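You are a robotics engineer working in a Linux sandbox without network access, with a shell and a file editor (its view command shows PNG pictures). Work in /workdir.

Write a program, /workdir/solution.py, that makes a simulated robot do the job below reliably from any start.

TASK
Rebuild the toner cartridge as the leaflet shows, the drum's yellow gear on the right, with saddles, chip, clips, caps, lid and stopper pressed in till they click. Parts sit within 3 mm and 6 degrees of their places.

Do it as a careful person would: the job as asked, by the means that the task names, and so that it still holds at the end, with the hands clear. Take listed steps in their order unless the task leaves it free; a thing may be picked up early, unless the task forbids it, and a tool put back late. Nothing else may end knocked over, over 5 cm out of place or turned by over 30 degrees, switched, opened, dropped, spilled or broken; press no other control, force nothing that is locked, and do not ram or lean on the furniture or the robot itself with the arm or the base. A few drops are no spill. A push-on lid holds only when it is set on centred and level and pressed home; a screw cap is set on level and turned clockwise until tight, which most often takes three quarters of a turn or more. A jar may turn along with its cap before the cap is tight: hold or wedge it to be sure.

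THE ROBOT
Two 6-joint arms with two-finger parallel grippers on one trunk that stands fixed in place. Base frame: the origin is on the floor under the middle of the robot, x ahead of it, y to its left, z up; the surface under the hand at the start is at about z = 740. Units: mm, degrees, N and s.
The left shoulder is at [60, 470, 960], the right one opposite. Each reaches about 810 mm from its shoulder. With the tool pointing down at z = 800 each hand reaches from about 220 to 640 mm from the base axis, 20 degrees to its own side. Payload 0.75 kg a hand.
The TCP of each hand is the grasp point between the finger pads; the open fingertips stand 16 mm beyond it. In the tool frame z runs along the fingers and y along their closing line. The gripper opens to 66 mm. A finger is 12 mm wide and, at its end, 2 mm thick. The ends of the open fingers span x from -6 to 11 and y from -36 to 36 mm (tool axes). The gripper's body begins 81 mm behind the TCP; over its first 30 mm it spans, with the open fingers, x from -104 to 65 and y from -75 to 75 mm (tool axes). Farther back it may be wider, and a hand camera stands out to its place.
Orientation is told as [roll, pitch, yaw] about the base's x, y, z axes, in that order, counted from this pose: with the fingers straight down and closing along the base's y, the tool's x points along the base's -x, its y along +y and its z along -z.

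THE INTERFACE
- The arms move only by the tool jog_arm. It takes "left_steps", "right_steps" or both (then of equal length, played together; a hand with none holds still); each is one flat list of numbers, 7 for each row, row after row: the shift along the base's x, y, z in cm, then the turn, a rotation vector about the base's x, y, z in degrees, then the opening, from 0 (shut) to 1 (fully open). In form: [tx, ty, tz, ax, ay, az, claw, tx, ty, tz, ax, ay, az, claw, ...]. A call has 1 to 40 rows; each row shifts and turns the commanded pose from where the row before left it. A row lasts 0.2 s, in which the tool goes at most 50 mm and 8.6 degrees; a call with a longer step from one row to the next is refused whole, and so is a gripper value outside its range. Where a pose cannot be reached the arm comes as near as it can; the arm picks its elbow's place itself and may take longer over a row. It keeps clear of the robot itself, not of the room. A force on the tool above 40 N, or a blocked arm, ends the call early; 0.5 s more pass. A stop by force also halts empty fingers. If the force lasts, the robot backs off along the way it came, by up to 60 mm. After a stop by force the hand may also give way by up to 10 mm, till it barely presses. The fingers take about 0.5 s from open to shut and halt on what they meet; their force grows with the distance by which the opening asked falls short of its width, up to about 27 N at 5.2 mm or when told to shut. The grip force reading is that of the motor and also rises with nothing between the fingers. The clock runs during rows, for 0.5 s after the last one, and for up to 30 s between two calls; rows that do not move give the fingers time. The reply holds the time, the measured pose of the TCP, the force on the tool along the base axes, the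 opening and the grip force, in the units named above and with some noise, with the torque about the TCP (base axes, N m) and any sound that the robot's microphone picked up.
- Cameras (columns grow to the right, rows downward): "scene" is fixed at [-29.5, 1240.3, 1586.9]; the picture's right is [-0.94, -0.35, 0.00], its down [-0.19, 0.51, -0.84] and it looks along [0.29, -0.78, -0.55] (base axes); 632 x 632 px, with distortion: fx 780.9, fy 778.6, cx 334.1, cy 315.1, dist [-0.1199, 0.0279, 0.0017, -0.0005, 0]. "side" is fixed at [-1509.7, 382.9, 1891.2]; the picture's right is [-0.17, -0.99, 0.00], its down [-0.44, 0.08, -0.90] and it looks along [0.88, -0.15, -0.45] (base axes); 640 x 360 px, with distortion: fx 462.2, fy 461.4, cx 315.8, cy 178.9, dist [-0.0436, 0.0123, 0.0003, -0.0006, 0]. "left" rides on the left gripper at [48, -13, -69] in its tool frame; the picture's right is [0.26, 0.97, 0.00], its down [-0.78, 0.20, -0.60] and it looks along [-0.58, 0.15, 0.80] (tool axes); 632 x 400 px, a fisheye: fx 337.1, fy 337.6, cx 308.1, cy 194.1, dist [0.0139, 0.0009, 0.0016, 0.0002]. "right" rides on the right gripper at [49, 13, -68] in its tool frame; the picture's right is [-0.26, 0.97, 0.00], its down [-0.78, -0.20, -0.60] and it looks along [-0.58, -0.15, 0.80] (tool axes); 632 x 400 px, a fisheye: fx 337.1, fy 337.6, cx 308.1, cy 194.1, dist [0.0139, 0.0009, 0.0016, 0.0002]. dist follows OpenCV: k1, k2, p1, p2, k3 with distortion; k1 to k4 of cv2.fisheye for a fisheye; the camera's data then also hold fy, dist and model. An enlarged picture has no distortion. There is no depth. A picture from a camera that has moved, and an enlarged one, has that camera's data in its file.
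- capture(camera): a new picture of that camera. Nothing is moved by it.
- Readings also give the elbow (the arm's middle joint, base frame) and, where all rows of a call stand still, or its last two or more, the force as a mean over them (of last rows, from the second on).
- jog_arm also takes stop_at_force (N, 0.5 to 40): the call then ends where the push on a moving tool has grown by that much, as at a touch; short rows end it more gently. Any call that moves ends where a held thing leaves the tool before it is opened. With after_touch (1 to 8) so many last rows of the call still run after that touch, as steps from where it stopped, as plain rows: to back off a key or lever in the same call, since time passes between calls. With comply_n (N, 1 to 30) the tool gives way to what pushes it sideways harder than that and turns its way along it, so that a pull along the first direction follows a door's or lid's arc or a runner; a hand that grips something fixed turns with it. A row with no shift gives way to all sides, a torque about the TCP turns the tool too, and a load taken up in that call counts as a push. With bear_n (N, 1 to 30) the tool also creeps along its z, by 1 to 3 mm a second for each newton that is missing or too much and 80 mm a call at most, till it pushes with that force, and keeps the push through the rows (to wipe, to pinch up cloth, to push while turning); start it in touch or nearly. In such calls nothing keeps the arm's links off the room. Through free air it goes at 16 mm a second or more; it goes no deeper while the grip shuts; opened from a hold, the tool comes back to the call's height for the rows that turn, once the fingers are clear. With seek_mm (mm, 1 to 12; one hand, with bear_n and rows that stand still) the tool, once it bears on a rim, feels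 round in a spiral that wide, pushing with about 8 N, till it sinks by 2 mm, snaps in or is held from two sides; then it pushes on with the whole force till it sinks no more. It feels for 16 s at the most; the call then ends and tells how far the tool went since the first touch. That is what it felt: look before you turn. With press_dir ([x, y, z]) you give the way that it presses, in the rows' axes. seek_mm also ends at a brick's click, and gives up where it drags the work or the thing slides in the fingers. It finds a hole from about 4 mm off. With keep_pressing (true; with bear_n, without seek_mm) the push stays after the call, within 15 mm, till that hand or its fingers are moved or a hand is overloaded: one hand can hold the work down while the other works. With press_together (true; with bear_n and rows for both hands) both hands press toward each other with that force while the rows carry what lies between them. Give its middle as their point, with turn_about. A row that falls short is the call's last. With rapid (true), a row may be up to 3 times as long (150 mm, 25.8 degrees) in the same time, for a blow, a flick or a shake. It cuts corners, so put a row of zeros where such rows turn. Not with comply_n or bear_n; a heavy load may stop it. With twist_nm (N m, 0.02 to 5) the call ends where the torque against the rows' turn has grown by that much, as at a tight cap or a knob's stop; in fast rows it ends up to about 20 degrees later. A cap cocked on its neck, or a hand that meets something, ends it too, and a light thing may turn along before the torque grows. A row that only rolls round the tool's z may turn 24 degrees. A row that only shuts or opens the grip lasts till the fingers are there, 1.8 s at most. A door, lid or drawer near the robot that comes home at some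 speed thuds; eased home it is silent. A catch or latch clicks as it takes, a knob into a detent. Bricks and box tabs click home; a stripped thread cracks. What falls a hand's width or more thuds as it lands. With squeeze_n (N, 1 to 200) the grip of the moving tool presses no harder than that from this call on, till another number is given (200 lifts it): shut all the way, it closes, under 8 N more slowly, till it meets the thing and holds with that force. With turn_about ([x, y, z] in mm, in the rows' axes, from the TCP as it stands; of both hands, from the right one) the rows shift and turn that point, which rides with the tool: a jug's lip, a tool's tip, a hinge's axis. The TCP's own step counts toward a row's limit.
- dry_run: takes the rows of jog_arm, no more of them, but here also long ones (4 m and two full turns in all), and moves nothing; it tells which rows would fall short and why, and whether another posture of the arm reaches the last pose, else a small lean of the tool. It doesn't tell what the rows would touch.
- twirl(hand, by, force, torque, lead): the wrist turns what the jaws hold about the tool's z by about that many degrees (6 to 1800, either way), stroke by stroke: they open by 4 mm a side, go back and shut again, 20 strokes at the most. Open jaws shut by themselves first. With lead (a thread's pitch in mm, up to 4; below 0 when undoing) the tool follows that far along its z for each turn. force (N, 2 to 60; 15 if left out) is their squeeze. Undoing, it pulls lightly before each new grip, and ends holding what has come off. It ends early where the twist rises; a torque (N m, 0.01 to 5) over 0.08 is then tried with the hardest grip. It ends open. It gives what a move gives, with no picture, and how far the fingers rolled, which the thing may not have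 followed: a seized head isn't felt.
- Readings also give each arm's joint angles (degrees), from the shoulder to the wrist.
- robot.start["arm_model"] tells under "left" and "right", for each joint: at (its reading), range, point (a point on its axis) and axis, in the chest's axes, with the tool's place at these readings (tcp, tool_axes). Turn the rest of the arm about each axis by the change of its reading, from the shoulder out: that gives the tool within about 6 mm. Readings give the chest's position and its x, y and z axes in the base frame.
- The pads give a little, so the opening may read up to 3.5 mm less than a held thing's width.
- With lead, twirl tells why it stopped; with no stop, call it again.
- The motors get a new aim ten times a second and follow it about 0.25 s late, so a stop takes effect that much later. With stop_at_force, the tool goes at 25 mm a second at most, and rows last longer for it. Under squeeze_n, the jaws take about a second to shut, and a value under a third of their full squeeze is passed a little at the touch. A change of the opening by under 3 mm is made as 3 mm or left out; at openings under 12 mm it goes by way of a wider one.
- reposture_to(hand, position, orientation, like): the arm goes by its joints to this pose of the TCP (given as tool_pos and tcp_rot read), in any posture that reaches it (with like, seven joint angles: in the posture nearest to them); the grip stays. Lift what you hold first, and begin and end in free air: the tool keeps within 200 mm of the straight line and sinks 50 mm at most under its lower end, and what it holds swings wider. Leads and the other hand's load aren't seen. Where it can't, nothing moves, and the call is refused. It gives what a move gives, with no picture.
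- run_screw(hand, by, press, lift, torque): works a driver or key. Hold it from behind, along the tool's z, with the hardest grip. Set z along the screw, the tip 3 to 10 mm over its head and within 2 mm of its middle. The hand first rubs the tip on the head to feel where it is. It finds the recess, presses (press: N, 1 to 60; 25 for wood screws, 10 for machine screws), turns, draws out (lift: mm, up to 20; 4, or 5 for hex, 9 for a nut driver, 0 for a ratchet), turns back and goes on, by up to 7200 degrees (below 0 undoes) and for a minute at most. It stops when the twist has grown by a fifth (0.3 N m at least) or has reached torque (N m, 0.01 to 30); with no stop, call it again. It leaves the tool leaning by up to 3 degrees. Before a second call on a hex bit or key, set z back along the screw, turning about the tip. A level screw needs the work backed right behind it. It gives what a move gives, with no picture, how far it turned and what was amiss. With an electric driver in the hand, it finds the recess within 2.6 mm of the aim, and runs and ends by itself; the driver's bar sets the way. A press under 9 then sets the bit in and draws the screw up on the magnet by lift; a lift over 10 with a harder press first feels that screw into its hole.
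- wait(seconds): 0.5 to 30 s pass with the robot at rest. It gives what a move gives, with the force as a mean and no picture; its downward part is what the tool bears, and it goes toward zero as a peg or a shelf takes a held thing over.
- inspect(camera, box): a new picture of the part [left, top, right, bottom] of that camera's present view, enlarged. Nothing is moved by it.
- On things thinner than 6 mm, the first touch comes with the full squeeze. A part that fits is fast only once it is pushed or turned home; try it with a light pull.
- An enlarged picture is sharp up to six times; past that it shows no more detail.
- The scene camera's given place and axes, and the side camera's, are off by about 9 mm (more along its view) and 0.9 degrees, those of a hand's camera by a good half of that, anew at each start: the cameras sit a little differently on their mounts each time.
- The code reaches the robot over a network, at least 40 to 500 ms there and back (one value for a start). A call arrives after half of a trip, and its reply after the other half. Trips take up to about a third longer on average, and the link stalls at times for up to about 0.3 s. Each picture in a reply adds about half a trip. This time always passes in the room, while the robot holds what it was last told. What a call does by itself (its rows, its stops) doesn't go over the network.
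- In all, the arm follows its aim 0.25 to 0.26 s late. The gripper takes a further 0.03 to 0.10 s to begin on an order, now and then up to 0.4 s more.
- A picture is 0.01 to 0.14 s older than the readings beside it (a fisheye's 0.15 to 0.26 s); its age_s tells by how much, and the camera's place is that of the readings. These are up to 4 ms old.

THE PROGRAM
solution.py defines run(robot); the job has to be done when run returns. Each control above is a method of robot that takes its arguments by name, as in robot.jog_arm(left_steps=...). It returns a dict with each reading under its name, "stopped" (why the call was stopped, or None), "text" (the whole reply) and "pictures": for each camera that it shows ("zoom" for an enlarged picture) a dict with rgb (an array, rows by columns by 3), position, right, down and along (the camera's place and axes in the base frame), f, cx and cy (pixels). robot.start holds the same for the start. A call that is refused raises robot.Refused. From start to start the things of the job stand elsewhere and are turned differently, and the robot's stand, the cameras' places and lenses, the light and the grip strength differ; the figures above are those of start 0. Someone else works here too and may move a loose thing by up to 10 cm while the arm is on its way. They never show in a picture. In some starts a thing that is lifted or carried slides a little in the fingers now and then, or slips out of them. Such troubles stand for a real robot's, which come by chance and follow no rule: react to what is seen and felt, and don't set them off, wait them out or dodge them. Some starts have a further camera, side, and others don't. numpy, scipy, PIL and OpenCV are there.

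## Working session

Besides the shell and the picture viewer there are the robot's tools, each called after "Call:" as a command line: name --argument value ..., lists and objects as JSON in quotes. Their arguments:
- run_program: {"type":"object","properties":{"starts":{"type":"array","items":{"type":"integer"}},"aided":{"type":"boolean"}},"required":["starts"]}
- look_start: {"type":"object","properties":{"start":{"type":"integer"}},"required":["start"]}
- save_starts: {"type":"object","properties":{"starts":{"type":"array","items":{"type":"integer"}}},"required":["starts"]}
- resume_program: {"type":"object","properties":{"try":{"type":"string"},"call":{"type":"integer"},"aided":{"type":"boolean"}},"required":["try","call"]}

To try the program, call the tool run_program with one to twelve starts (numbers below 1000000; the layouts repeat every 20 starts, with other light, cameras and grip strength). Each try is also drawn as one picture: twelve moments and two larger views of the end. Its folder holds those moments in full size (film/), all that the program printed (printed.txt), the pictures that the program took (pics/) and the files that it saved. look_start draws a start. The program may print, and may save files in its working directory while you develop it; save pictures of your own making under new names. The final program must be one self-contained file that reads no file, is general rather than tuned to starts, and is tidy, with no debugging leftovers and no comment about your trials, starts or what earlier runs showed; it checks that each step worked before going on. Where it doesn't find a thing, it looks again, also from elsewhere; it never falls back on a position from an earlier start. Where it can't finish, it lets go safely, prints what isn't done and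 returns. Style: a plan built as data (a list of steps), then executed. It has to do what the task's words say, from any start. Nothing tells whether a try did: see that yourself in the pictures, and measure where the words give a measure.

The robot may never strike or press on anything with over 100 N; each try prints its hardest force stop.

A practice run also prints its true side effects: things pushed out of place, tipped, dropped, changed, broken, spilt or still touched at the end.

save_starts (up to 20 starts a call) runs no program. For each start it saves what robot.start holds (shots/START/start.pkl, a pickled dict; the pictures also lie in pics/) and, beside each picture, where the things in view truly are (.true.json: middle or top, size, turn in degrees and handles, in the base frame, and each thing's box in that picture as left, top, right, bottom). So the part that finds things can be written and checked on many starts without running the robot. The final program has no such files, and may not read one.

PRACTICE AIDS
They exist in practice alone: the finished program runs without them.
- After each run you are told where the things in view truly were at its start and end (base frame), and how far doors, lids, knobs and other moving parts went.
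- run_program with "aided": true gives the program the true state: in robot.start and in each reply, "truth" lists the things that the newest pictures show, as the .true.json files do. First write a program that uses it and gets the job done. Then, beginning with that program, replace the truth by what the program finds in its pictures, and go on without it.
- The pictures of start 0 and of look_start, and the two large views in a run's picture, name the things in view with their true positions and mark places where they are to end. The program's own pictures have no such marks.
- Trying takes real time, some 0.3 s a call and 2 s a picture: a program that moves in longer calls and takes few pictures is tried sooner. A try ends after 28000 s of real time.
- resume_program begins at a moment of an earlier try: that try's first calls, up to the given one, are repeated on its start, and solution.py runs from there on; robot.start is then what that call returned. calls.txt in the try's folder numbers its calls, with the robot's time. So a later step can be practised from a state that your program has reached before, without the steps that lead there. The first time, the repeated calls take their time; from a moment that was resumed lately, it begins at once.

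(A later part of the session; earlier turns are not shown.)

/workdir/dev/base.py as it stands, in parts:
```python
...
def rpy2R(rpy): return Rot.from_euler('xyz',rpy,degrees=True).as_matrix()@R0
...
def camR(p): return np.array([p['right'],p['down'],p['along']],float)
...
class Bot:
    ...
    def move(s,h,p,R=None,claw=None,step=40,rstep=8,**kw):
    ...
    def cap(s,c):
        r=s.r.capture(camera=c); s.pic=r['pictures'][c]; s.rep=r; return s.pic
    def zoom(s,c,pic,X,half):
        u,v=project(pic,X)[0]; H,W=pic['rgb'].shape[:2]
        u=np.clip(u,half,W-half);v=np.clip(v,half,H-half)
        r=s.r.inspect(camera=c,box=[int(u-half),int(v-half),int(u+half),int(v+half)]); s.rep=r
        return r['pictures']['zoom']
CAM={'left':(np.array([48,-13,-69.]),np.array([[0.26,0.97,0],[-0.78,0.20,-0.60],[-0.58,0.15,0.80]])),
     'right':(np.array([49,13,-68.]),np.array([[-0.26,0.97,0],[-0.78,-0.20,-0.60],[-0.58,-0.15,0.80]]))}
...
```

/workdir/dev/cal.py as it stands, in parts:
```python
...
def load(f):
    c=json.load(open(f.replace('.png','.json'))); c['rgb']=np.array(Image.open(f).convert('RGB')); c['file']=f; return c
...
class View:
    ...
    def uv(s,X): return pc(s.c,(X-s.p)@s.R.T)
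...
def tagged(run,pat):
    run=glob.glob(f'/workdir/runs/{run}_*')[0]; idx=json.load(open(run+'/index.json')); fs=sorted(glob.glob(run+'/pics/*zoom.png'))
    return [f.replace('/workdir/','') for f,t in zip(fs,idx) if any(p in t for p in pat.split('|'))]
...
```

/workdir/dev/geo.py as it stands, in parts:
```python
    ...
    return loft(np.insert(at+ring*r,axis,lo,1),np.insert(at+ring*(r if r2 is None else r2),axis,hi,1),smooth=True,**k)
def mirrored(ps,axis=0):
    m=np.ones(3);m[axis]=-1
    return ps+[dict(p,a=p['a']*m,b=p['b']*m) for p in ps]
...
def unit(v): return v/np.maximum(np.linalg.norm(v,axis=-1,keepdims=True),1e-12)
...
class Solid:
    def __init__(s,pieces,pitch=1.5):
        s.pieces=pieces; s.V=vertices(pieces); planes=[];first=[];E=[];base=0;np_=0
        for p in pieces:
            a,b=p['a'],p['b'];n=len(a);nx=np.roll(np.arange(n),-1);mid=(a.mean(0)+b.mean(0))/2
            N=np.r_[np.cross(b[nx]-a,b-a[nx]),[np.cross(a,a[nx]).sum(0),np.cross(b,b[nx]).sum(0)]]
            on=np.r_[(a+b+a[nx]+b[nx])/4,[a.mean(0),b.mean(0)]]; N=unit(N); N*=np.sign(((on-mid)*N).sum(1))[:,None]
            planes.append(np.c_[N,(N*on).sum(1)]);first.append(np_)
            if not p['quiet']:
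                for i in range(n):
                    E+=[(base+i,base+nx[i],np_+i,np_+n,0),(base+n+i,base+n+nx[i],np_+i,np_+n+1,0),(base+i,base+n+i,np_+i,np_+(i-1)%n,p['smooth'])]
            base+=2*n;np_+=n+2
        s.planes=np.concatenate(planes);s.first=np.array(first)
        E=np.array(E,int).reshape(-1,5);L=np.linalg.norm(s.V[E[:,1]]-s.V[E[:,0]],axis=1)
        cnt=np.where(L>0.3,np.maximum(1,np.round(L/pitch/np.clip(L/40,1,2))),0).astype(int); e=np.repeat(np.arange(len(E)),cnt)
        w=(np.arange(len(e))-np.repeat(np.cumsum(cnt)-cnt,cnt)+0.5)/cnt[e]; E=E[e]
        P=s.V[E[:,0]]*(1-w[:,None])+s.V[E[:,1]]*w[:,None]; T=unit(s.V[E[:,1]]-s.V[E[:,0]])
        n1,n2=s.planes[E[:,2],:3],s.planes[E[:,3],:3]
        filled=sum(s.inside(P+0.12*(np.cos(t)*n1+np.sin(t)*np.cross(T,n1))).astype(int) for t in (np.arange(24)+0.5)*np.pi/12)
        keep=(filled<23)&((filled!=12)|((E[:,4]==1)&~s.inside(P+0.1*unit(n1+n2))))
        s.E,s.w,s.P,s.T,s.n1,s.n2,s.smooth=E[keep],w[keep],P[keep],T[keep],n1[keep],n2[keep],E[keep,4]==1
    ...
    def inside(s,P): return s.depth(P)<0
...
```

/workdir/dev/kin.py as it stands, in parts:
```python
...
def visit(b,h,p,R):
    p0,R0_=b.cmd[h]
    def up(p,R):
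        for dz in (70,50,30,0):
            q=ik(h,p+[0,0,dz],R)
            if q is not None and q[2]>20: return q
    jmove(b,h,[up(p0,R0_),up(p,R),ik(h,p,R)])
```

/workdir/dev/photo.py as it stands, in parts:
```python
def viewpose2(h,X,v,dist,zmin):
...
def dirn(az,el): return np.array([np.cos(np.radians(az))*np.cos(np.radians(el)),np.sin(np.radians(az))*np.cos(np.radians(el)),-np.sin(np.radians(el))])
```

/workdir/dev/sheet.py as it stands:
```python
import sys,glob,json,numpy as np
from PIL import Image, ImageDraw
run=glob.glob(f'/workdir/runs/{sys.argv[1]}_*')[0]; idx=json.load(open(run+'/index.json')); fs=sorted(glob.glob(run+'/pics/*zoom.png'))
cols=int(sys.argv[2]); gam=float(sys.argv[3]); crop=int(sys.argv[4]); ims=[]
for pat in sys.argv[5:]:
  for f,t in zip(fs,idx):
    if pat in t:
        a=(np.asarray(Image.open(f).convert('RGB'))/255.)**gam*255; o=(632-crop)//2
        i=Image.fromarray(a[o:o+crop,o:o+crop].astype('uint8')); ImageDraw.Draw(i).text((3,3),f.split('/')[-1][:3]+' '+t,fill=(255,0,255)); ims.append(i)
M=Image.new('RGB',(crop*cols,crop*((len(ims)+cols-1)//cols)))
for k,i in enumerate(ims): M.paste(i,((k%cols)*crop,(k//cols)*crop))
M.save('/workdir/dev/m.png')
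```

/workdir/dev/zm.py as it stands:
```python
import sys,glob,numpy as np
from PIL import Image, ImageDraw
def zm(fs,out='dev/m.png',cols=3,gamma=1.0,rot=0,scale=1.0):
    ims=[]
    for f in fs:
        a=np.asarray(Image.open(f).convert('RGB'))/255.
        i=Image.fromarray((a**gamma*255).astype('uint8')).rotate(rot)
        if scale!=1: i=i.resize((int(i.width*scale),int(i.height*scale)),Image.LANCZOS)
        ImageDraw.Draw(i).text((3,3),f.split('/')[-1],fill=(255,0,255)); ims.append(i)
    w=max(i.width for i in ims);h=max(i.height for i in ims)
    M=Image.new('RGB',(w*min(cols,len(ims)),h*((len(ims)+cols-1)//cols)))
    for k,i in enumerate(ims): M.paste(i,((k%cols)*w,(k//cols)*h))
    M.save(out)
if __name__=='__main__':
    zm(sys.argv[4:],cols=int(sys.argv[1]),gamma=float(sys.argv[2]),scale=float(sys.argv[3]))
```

View /workdir/dev/m1.png

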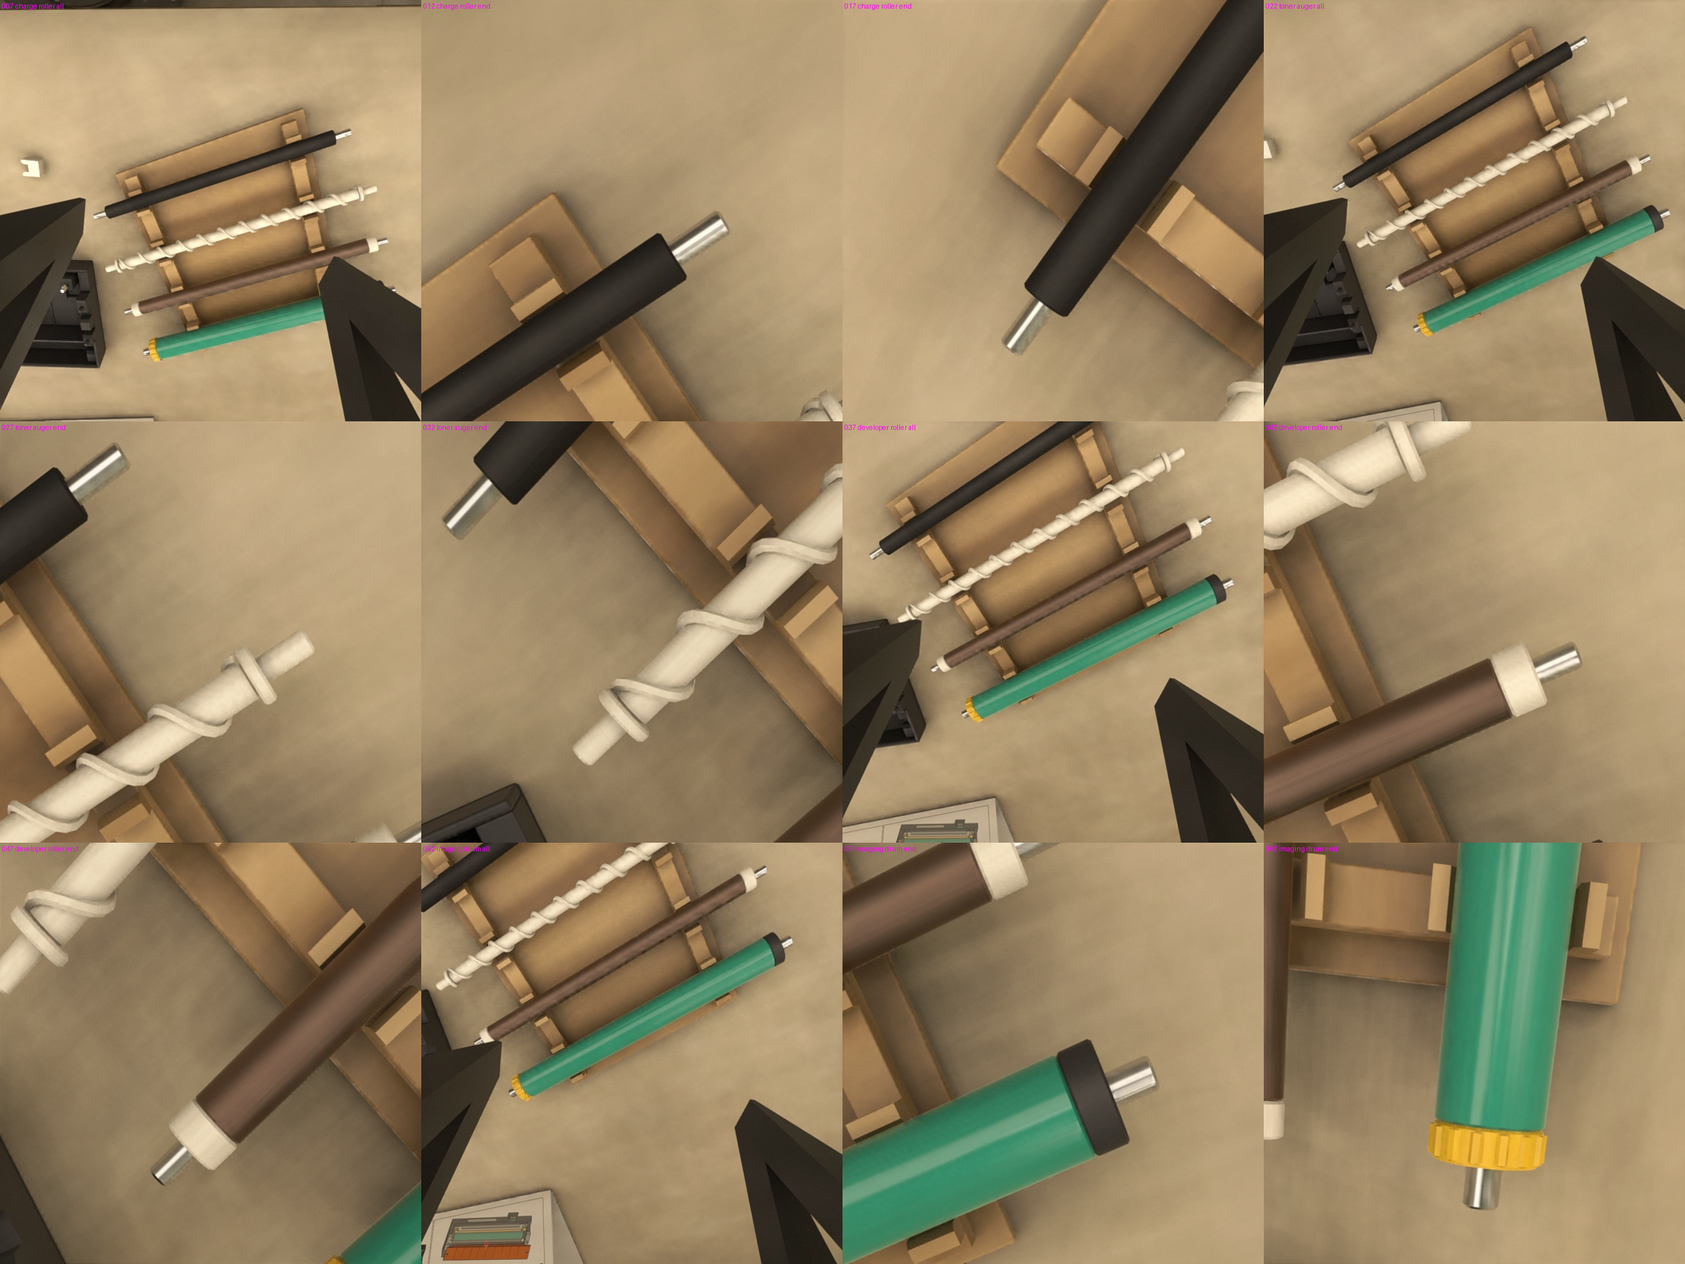

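View /workdir/dev/m.png

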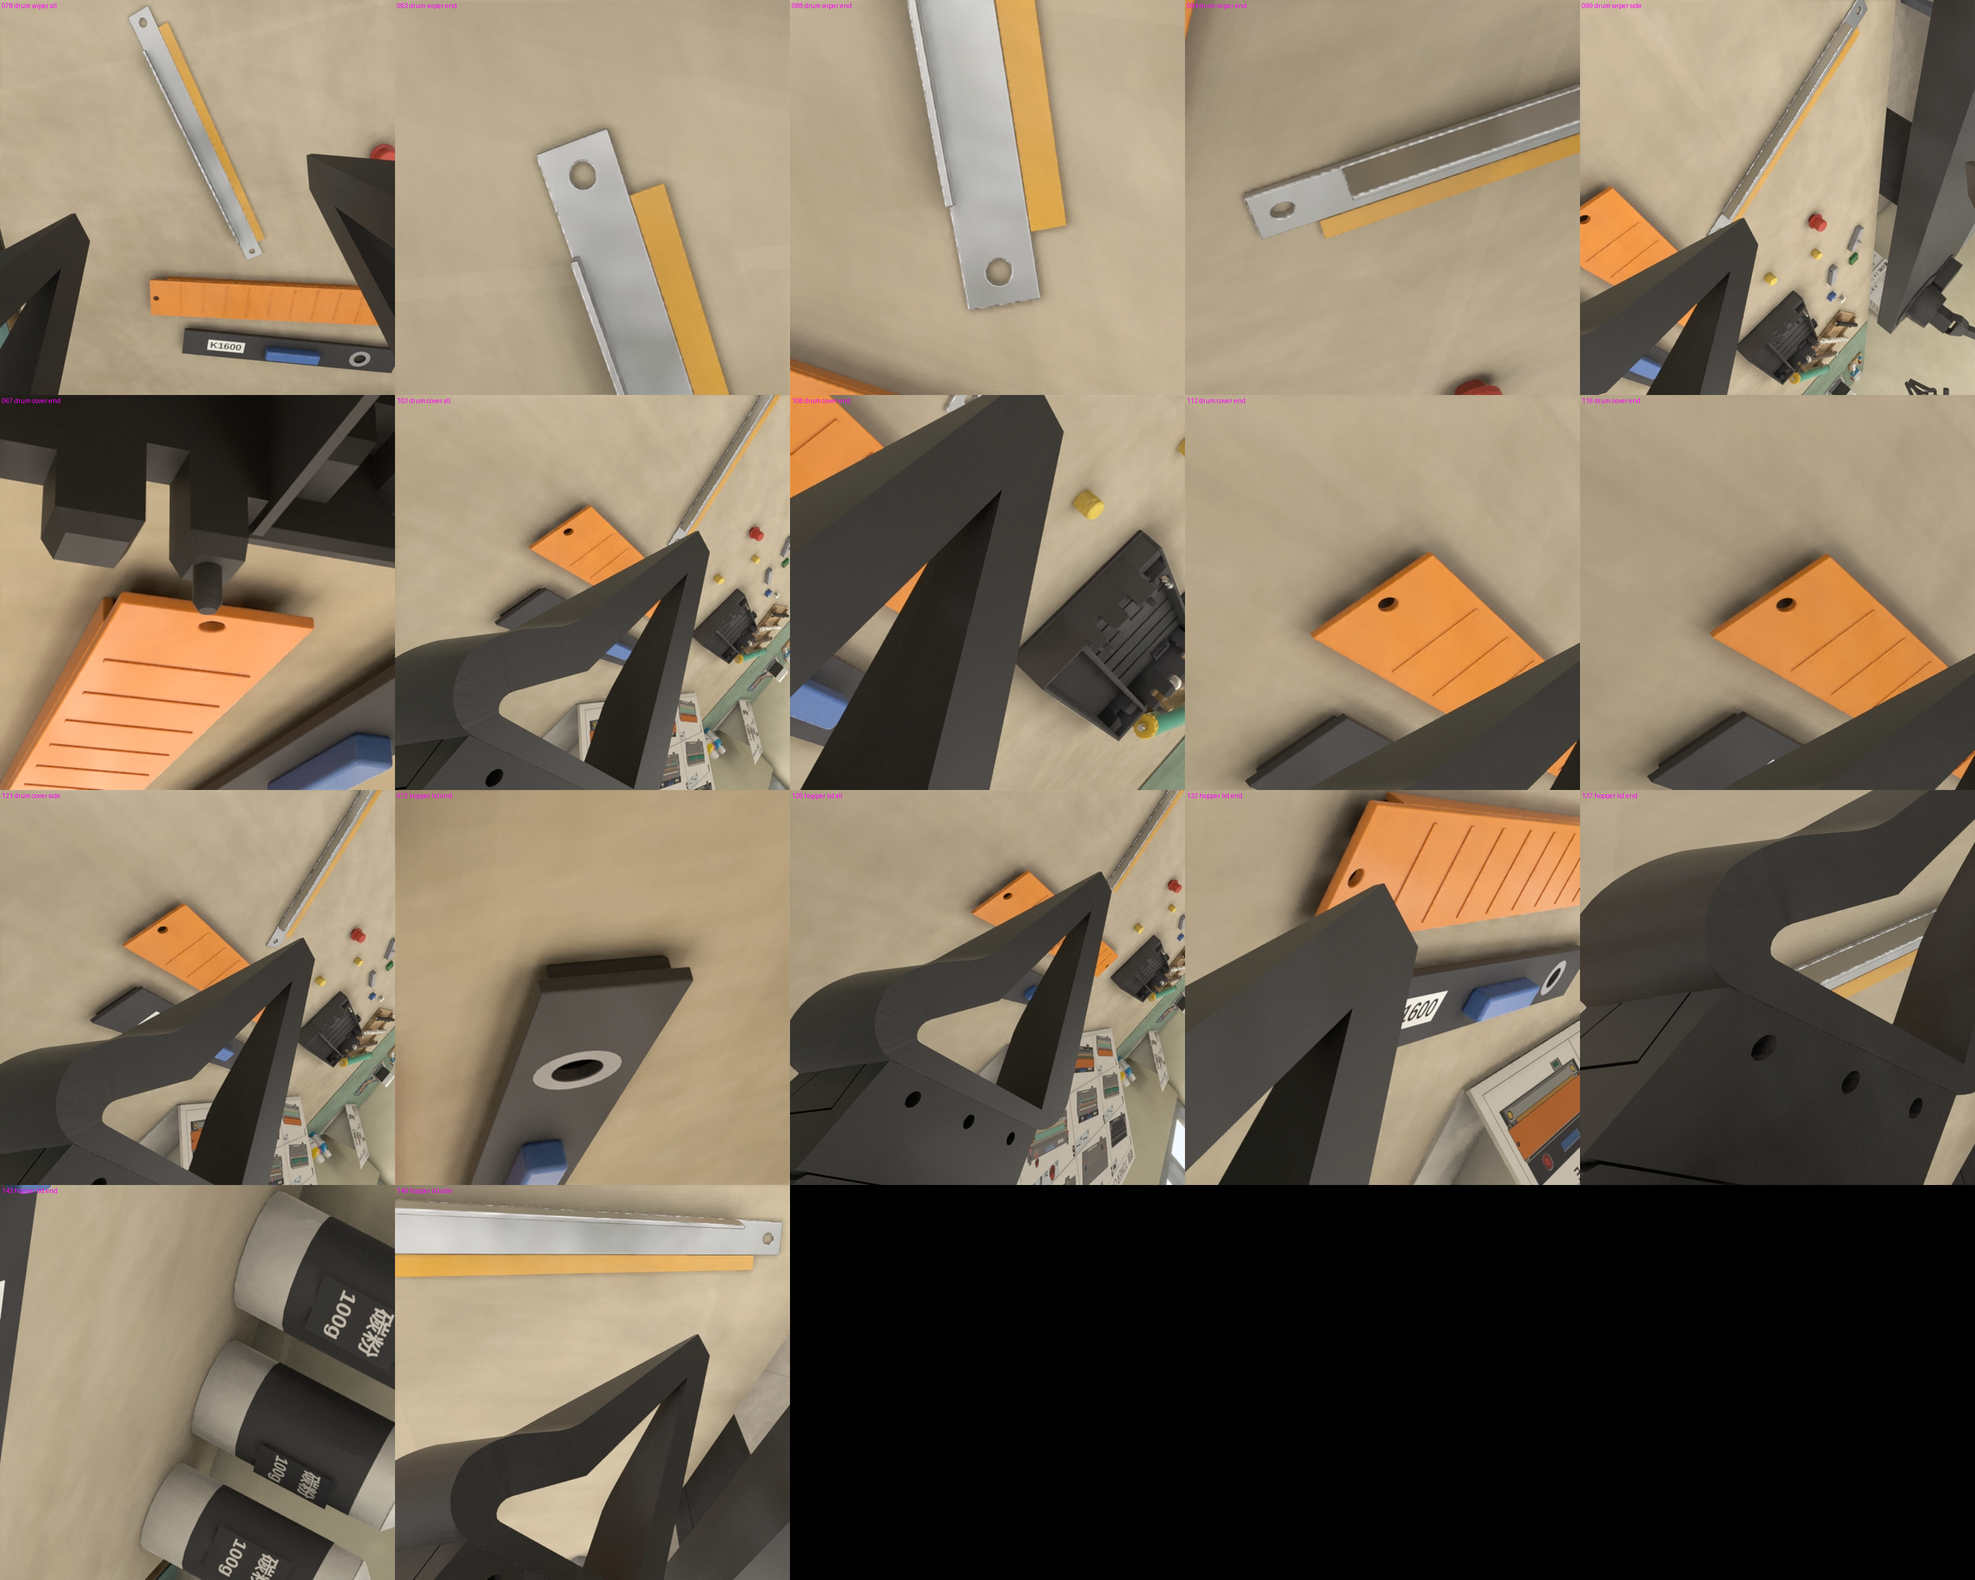

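```bash
cd /workdir; cat > dev/t1.py <<'E'
def run(robot):
    b=Bot(robot); idx=[]; log=open('log.txt','w')
    def own(h,tag):
        for g in (1,0.6,0.3,0):
            b.move(h,*b.cmd[h],claw=g); b.move(h,*b.cmd[h]); b.cap(h); robot.inspect(camera=h,box=[158,30,458,330]); idx.append('own%s %.1f'%(h,b.last[h+'_finger_gap']))
    visit(b,'right',np.array([330,-250,900.]),rpy2R([0,0,0])); visit(b,'left',np.array([330,250,900.]),rpy2R([0,25,0]))
    own('left',''); own('right','')
    b.move('left',*b.cmd['left'],claw=1); b.move('right',*b.cmd['right'],claw=0.45)
    P=np.array([380,-130,880.])
    r=viewpose2('left',P+[0,0,50],dirn(-90,8),300,800); visit(b,'left',r[1],r[2])
    for rpy in ((0,0,0),(0,0,90),(0,0,-90),(0,0,45),(0,0,180),(60,0,0),(60,0,20)):
        R=rpy2R(rpy); visit(b,'right',P,R); robot.wait(seconds=0.5); log.write(b.last['text']+'\n')
        pic=b.cap('left'); b.zoom('left',pic,P-R[:,2]*70,150); idx.append('far %s'%(rpy,)); b.zoom('left',pic,P-R[:,2]*25,65); idx.append('near %s'%(rpy,))
    json.dump(idx,open('index.json','w'))
E
cat dev/base.py dev/kin.py dev/photo.py dev/t1.py > solution.py
```

```text
(no output)
```

Call:
run_program --starts '[16]'

```text
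start 16: the program ran to its end; ended at 133 s after 76 calls; force stops 0; side effects: none; picture: runs/010_start16/film.png
truly, at the start (base frame, mm): cartridge shell middle [452.0, 20.0, 763.0], turned -91.0 degrees; charge roller middle [311.0, 276.0, 762.0], turned -71.0 degrees; toner auger middle [360.0, 292.0, 763.0], turned -71.0 degrees; developer roller middle [409.0, 309.0, 763.0], turned -71.0 degrees; imaging drum middle [459.0, 326.0, 768.0], turned -71.0 degrees; drum wiper middle [341.0, -397.0, 746.0], turned 29.0 degrees; drum cover middle [503.0, -320.0, 745.0], turned -90.0 degrees; white roller saddle middle [307.0, 114.0, 746.0], turned 85.0 degrees; wiper clip middle [423.0, -208.0, 746.0], turned 97.0 degrees; bearing cap middle [318.0, -42.0, 746.0], turned 168.0 degrees; blue roller saddle middle [332.0, 46.0, 746.0], turned -117.0 degrees; wiper clip middle [345.0, -162.0, 746.0], turned 109.0 degrees; bearing cap middle [258.0, -93.0, 750.0], turned -28.0 degrees; counter chip middle [262.0, -16.0, 744.0], turned 178.0 degrees; hopper lid middle [574.0, -284.0, 750.0], turned 87.0 degrees; hopper stopper middle [335.0, -242.0, 750.0], turned -112.0 degrees
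truly, at the end (base frame, mm): cartridge shell middle [452.0, 20.0, 763.0], turned -91.0 degrees; charge roller middle [311.0, 276.0, 762.0], turned -71.0 degrees; toner auger middle [360.0, 292.0, 763.0], turned -71.0 degrees; developer roller middle [409.0, 309.0, 763.0], turned -71.0 degrees; imaging drum middle [459.0, 326.0, 768.0], turned -71.0 degrees; drum wiper middle [341.0, -397.0, 746.0], turned 29.0 degrees; drum cover middle [503.0, -320.0, 745.0], turned -90.0 degrees; white roller saddle middle [307.0, 114.0, 746.0], turned 85.0 degrees; wiper clip middle [423.0, -208.0, 746.0], turned 97.0 degrees; bearing cap middle [318.0, -42.0, 746.0], turned 168.0 degrees; blue roller saddle middle [332.0, 46.0, 746.0], turned -117.0 degrees; wiper clip middle [345.0, -162.0, 746.0], turned 109.0 degrees; bearing cap middle [258.0, -93.0, 750.0], turned -28.0 degrees; counter chip middle [262.0, -16.0, 744.0], turned 178.0 degrees; hopper lid middle [574.0, -284.0, 750.0], turned 87.0 degrees; hopper stopper middle [335.0, -242.0, 750.0], turned -112.0 degrees
```

```bash
cd /workdir; grep -v -E "force|torque|elbow|chest|gap|allow" runs/010*/log.txt | grep -v left_ | cut -c1-250 | head -50; python3 dev/sheet.py 010 4 0.6 632 'far (0, 0, 0' 'near (0, 0, 0' 'far (0, 0, 90'  'near (0, 0, 90' 'far (0, 0, -90' 'near (0, 0, -90' 'near (0, 0, 45' 'near (60, 0, 0' ownleft;python3 -c "
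from PIL import Image
i=Image.open('dev/m.png'); i.resize((i.width*3//4,i.height*3//4),Image.LANCZOS).save('dev/m.png')"
```

```text
time_s: 52.5
right_tool_pos: [379.8, -132.0, 884.6]
right_tcp_rot: [0.5, -0.5, 0.1]
right_joint angles: [46.6, 26.5, 0.0, 86.6, 0.0, 66.3, 46.4]
head pan, tilt: [0.1, 55.5]
time_s: 63.6
right_tool_pos: [377.9, -129.9, 883.7]
right_tcp_rot: [1.4, -0.3, 89.8]
right_joint angles: [46.4, 27.5, 0.0, 85.1, 1.3, 68.2, -44.0]
head pan, tilt: [0.1, 55.5]
time_s: 81.1
right_tool_pos: [380.0, -131.8, 884.3]
right_tcp_rot: [0.6, -1.3, -90.1]
right_joint angles: [47.1, 27.3, 0.0, 85.3, -1.4, 67.8, 137.7]
head pan, tilt: [0.1, 55.5]
time_s: 95.8
right_tool_pos: [377.4, -129.7, 885.1]
right_tcp_rot: [0.9, -0.3, 44.5]
right_joint angles: [46.6, 26.7, 0.0, 86.2, 1.0, 66.9, 1.7]
head pan, tilt: [0.1, 55.5]
time_s: 110.5
right_tool_pos: [379.9, -131.2, 884.5]
right_tcp_rot: [1.1, -1.1, 179.1]
right_joint angles: [46.6, 28.0, 0.0, 84.1, 0.0, 69.5, -132.5]
head pan, tilt: [0.1, 55.5]
time_s: 123.3
right_tool_pos: [377.4, -129.1, 883.9]
right_tcp_rot: [60.4, 0.2, -0.1]
right_joint angles: [27.7, 22.3, 0.0, 118.4, 90.0, 50.3, -43.1]
head pan, tilt: [0.1, 55.5]
time_s: 130.0
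right_tool_pos: [377.7, -129.5, 883.0]
right_tcp_rot: [60.7, 0.4, 19.6]
right_joint angles: [25.1, 30.0, 0.0, 104.4, 71.3, 66.6, -38.6]
head pan, tilt: [0.1, 55.5]
```

View /workdir/dev/m.png

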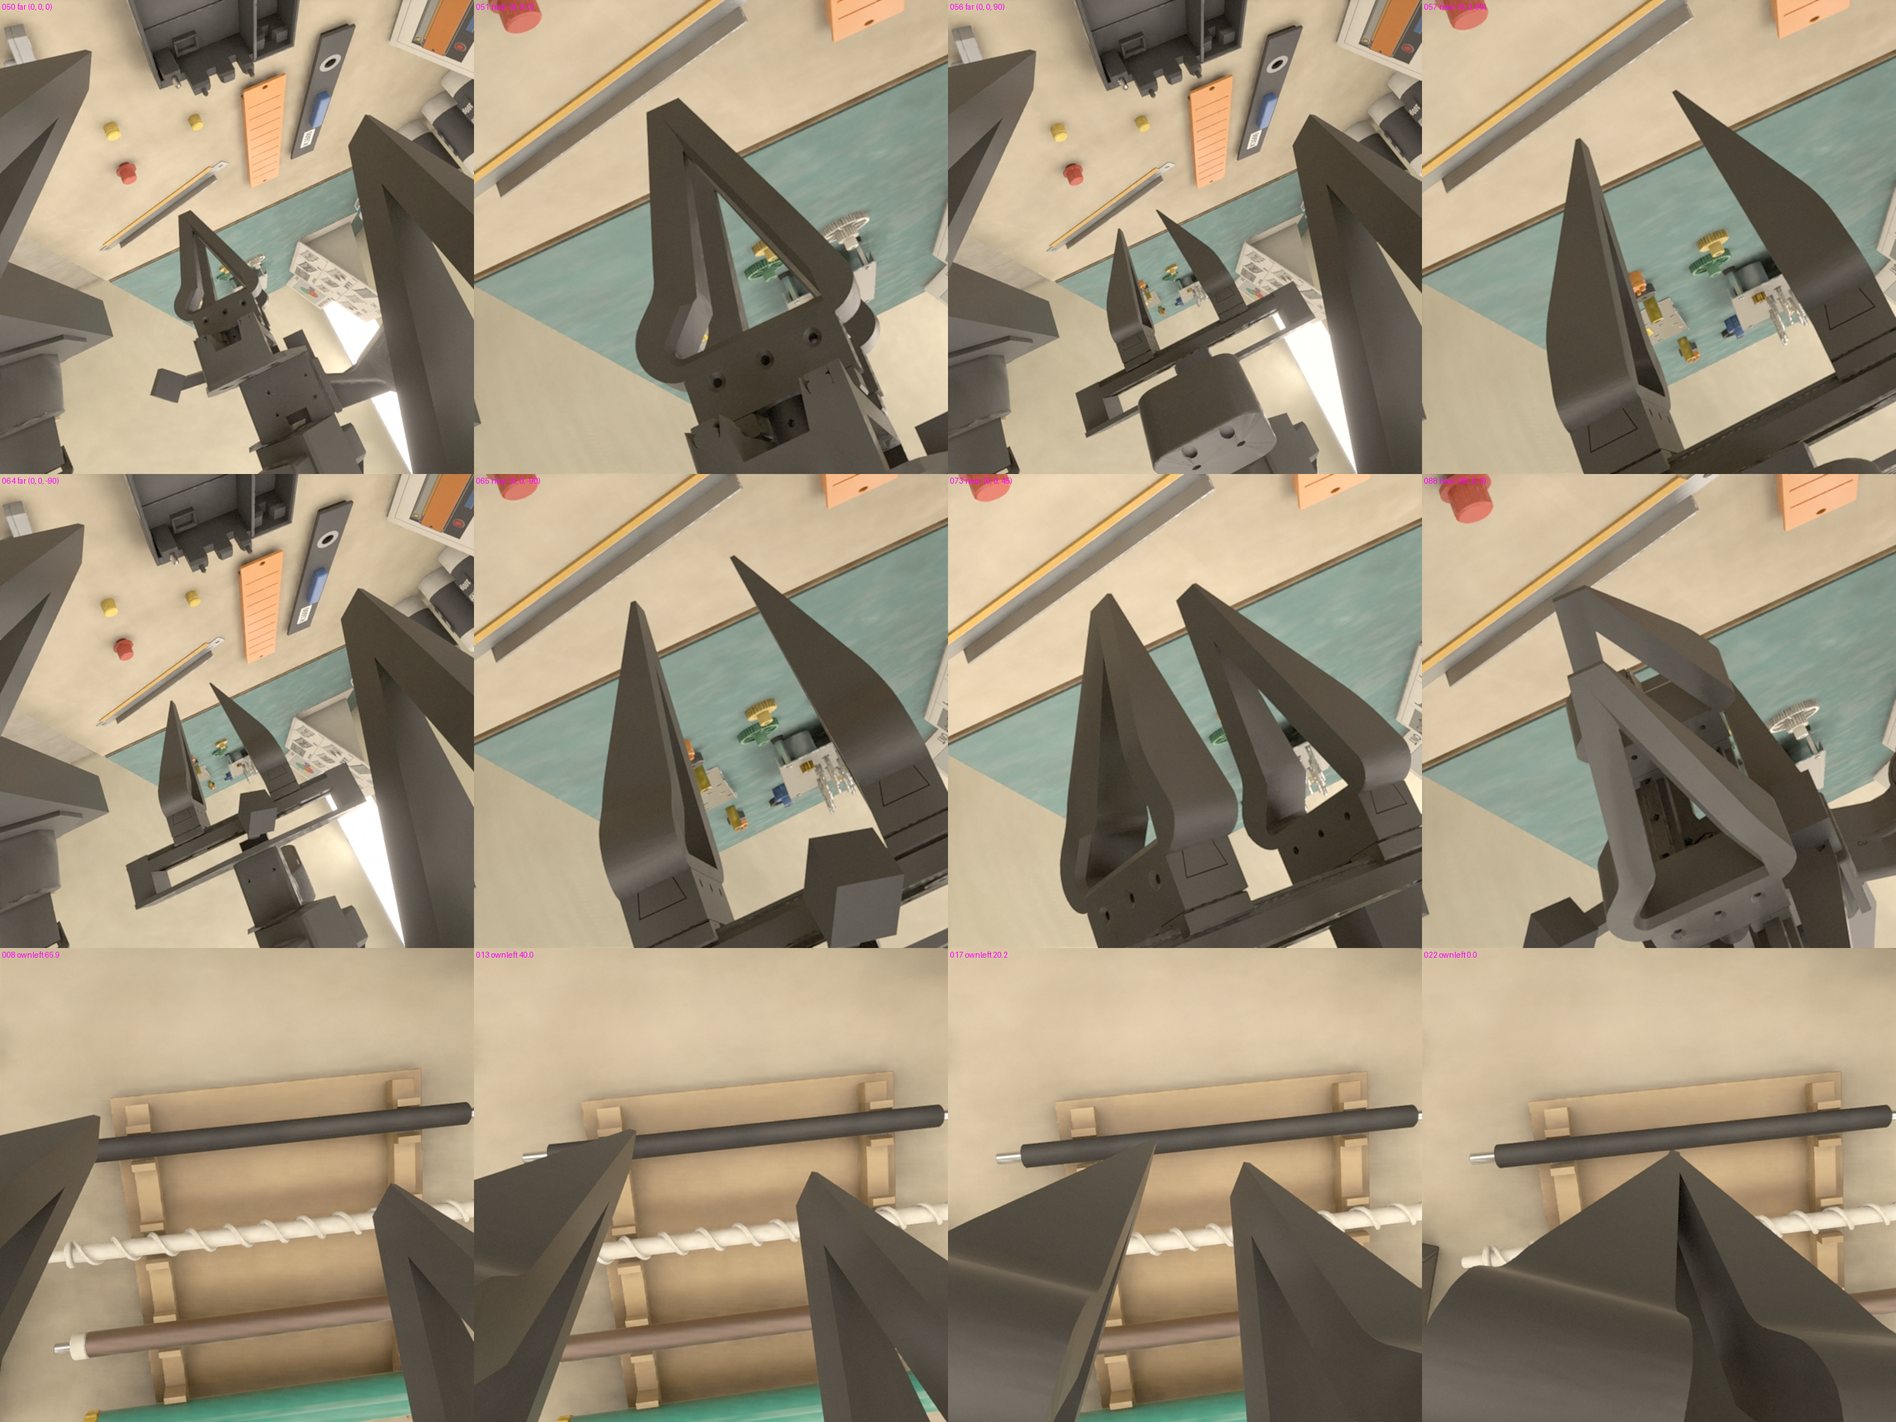

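```bash
cd /workdir; python3 - <<'E'
s=open('dev/geo.py').read()
s=s.replace("def mirrored(","""def mark(axis,at,poly,side=1):
    a=np.insert(np.array(poly,float),axis,at,1)
    return dict(a=a,b=a+side*np.eye(3)[axis],mark=True)
def circle(r,at=(0,0),n=20):
    t=np.arange(n)*2*np.pi/n
    return at+r*np.stack([np.cos(t),np.sin(t)],1)
def rect(x0,x1,y0,y1): return [(x0,y0),(x1,y0),(x1,y1),(x0,y1)]
def mirrored(""")
s=s.replace("""        for p in pieces:
            a,b=p['a'],p['b'];n=len(a);nx=np.roll(np.arange(n),-1);mid=(a.mean(0)+b.mean(0))/2
""","""        for p in pieces:
            a,b=p['a'],p['b'];n=len(a);nx=np.roll(np.arange(n),-1);mid=(a.mean(0)+b.mean(0))/2
            if p.get('mark'):
                planes.append([np.r_[unit(b[0]-a[0]),-1e6]]);first.append(np_)
                E+=[(base+i,base+nx[i],np_,np_,2) for i in range(n-(p['mark']=='open'))]; base+=2*n;np_+=1; continue
""")
s=s.replace("keep=(filled<23)&((filled!=12)|((E[:,4]==1)&~s.inside(P+0.1*unit(n1+n2))))","keep=(E[:,4]==2)|(filled<23)&((filled!=12)|((E[:,4]==1)&~s.inside(P+0.1*unit(n1+n2))))")
open('dev/geo.py','w').write(s)
E
cat > dev/ffing0.py <<'E'
exec(open('/workdir/dev/cal.py').read())
from scipy.optimize import least_squares
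def toolview(f,h):
    c,A=CAM[h]; A=Rot.from_matrix(A).as_matrix()
    return View(f,A,c.copy())
fs=tagged('010','ownleft'); vs=[toolview(f,'left') for f in fs]; gaps=[65.9,40,20.2,0]
obs={'A':(1,[(388,1184),(812,1171),(1244,1162)]),'B':(1,[(373,1213),(796,1204),(1230,1195)]),'H':(1,[(408,1256),(826,1246),(1252,1236)]),
'Al':(-1,[(100,1117),(636,1131),(1156,1144)]),'Hl':(-1,[(65,1186),(608,1203)]),'K':(-1,[None,(520,1275),(1097,1297),(1677,1310)])}
for n,(s,o) in obs.items():
    f=lambda X:np.concatenate([vs[k].uv(np.array([X])+[0,s*gaps[k]/2,0])[0]-(np.array(uv)-[474*k,948])/0.75 for k,uv in enumerate(o) if uv])
    r=least_squares(f,[0,0,0.]); print(n,r.x.round(1),np.abs(r.fun).max().round(1))
# side view: intersect with plane
for f,rpy,pos,pts,ax,val in (('051',(0.5,-0.5,0.1),(379.8,-132,884.6),[(647,108),(679,99),(650,300),(637,345),(665,380),(850,268),(852,290),(684,152),(819,298),(700,425),(840,355)],1,15),
   ('065',(0.6,-1.3,-90.1),(380,-131.8,884.3),[(731,557),(737,556),(798,632),(858,672),(910,730),(925,770),(868,790)],0,12)):
    c=load(f'runs/010_start16/pics/{f}_zoom.png'); R=rpy2R(rpy); eye=R.T@(np.array(c['position'])-pos)
    for u,v in pts:
        u=(u%474)/0.75;v=(v%474)/0.75; d=R.T@camR(c).T@[(u-c['cx'])/c['f'],(v-c['cy'])/c['f'],1]
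        print(f,(eye+d*(val*np.sign(eye[ax])-eye[ax])/d[ax]).round(1))
c=load('runs/010_start16/pics/050_zoom.png'); R=rpy2R((0.5,-0.5,0.1)); eye=R.T@(np.array(c['position'])-(379.8,-132,884.6))
for u,v,yy in [(185,212,15),(150,398,0),(158,370,0),(175,370,0),(194,342,65),(258,312,65),(210,392,65),(300,333,0),(318,340,0),(410,365,0),(440,395,0),(400,400,0)]:
    u/=0.75;v/=0.75; d=R.T@camR(c).T@[(u-c['cx'])/c['f'],(v-c['cy'])/c['f'],1]; print((eye+d*(yy-eye[1])/d[1]).round(1))
E
export OMP_NUM_THREADS=1 OPENBLAS_NUM_THREADS=1; python3 dev/ffing0.py; python3 dev/zm.py 2 0.6 1.3 runs/010*/pics/050_zoom.png runs/010*/pics/079_zoom.png; ls runs/010*/pics | grep zoom | tr '\n' ' '
```

```text
A [-0.3  3.6 20.8] 1.2
B [-8.   2.5 18.3] 1.8
H [-5.6  5.1  1.4] 1.7
Al [ 1.1  3.1 17.8] 1.9
Hl [-6.2  1.   1.8] 1.8
K [ 14.4  -2.5 -38.8] 3.6
051 [ 4.5 15.  12.8]
051 [-4.2 15.  11.4]
051 [ 21.8  15.  -33.4]
051 [ 28.6  15.  -41.8]
051 [ 25.2  15.  -52. ]
051 [-26.4  15.  -47.1]
051 [-24.5  15.  -52. ]
051 [ 0.  15.  -2.5]
051 [-16.4  15.  -50.4]
051 [ 21.3  15.  -64.5]
051 [-15.3  15.  -64.2]
065 [12.  18.7  8.7]
065 [12.  20.3  8.3]
065 [ 12.   26.5 -17.8]
065 [ 12.   36.  -33.7]
065 [ 12.   41.3 -52. ]
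065 [ 12.   40.2 -61.9]
065 [ 12.   25.5 -60.3]
[-0.3 15.  11.8]
[ 62.5   0.  -81.8]
[ 52.9   0.  -69.8]
[ 43.2   0.  -74.1]
[ 19.8  65.  -70.2]
[-15.1  65.  -70.9]
[ 21.   65.  -93.1]
[-36.6   0.  -87.1]
[-44.8   0.  -95.2]
[ -87.6    0.  -129.3]
[ -94.1    0.  -149.1]
[ -71.9    0.  -142. ]
008_zoom.json 008_zoom.png 013_zoom.json 013_zoom.png 017_zoom.json 017_zoom.png 022_zoom.json 022_zoom.png 026_zoom.json 026_zoom.png 031_zoom.json 031_zoom.png 035_zoom.json 035_zoom.png 040_zoom.json 040_zoom.png 050_zoom.json 050_zoom.png 051_zoom.json 051_zoom.png 056_zoom.json 056_zoom.png 057_zoom.json 057_zoom.png 064_zoom.json 064_zoom.png 065_zoom.json 065_zoom.png 071_zoom.json 071_zoom.png 073_zoom.json 073_zoom.png 079_zoom.json 079_zoom.png 080_zoom.json 080_zoom.png 087_zoom.json 087_zoom.png 088_zoom.json 088_zoom.png 093_zoom.json 093_zoom.png 094_zoom.json 094_zoom.png 
```

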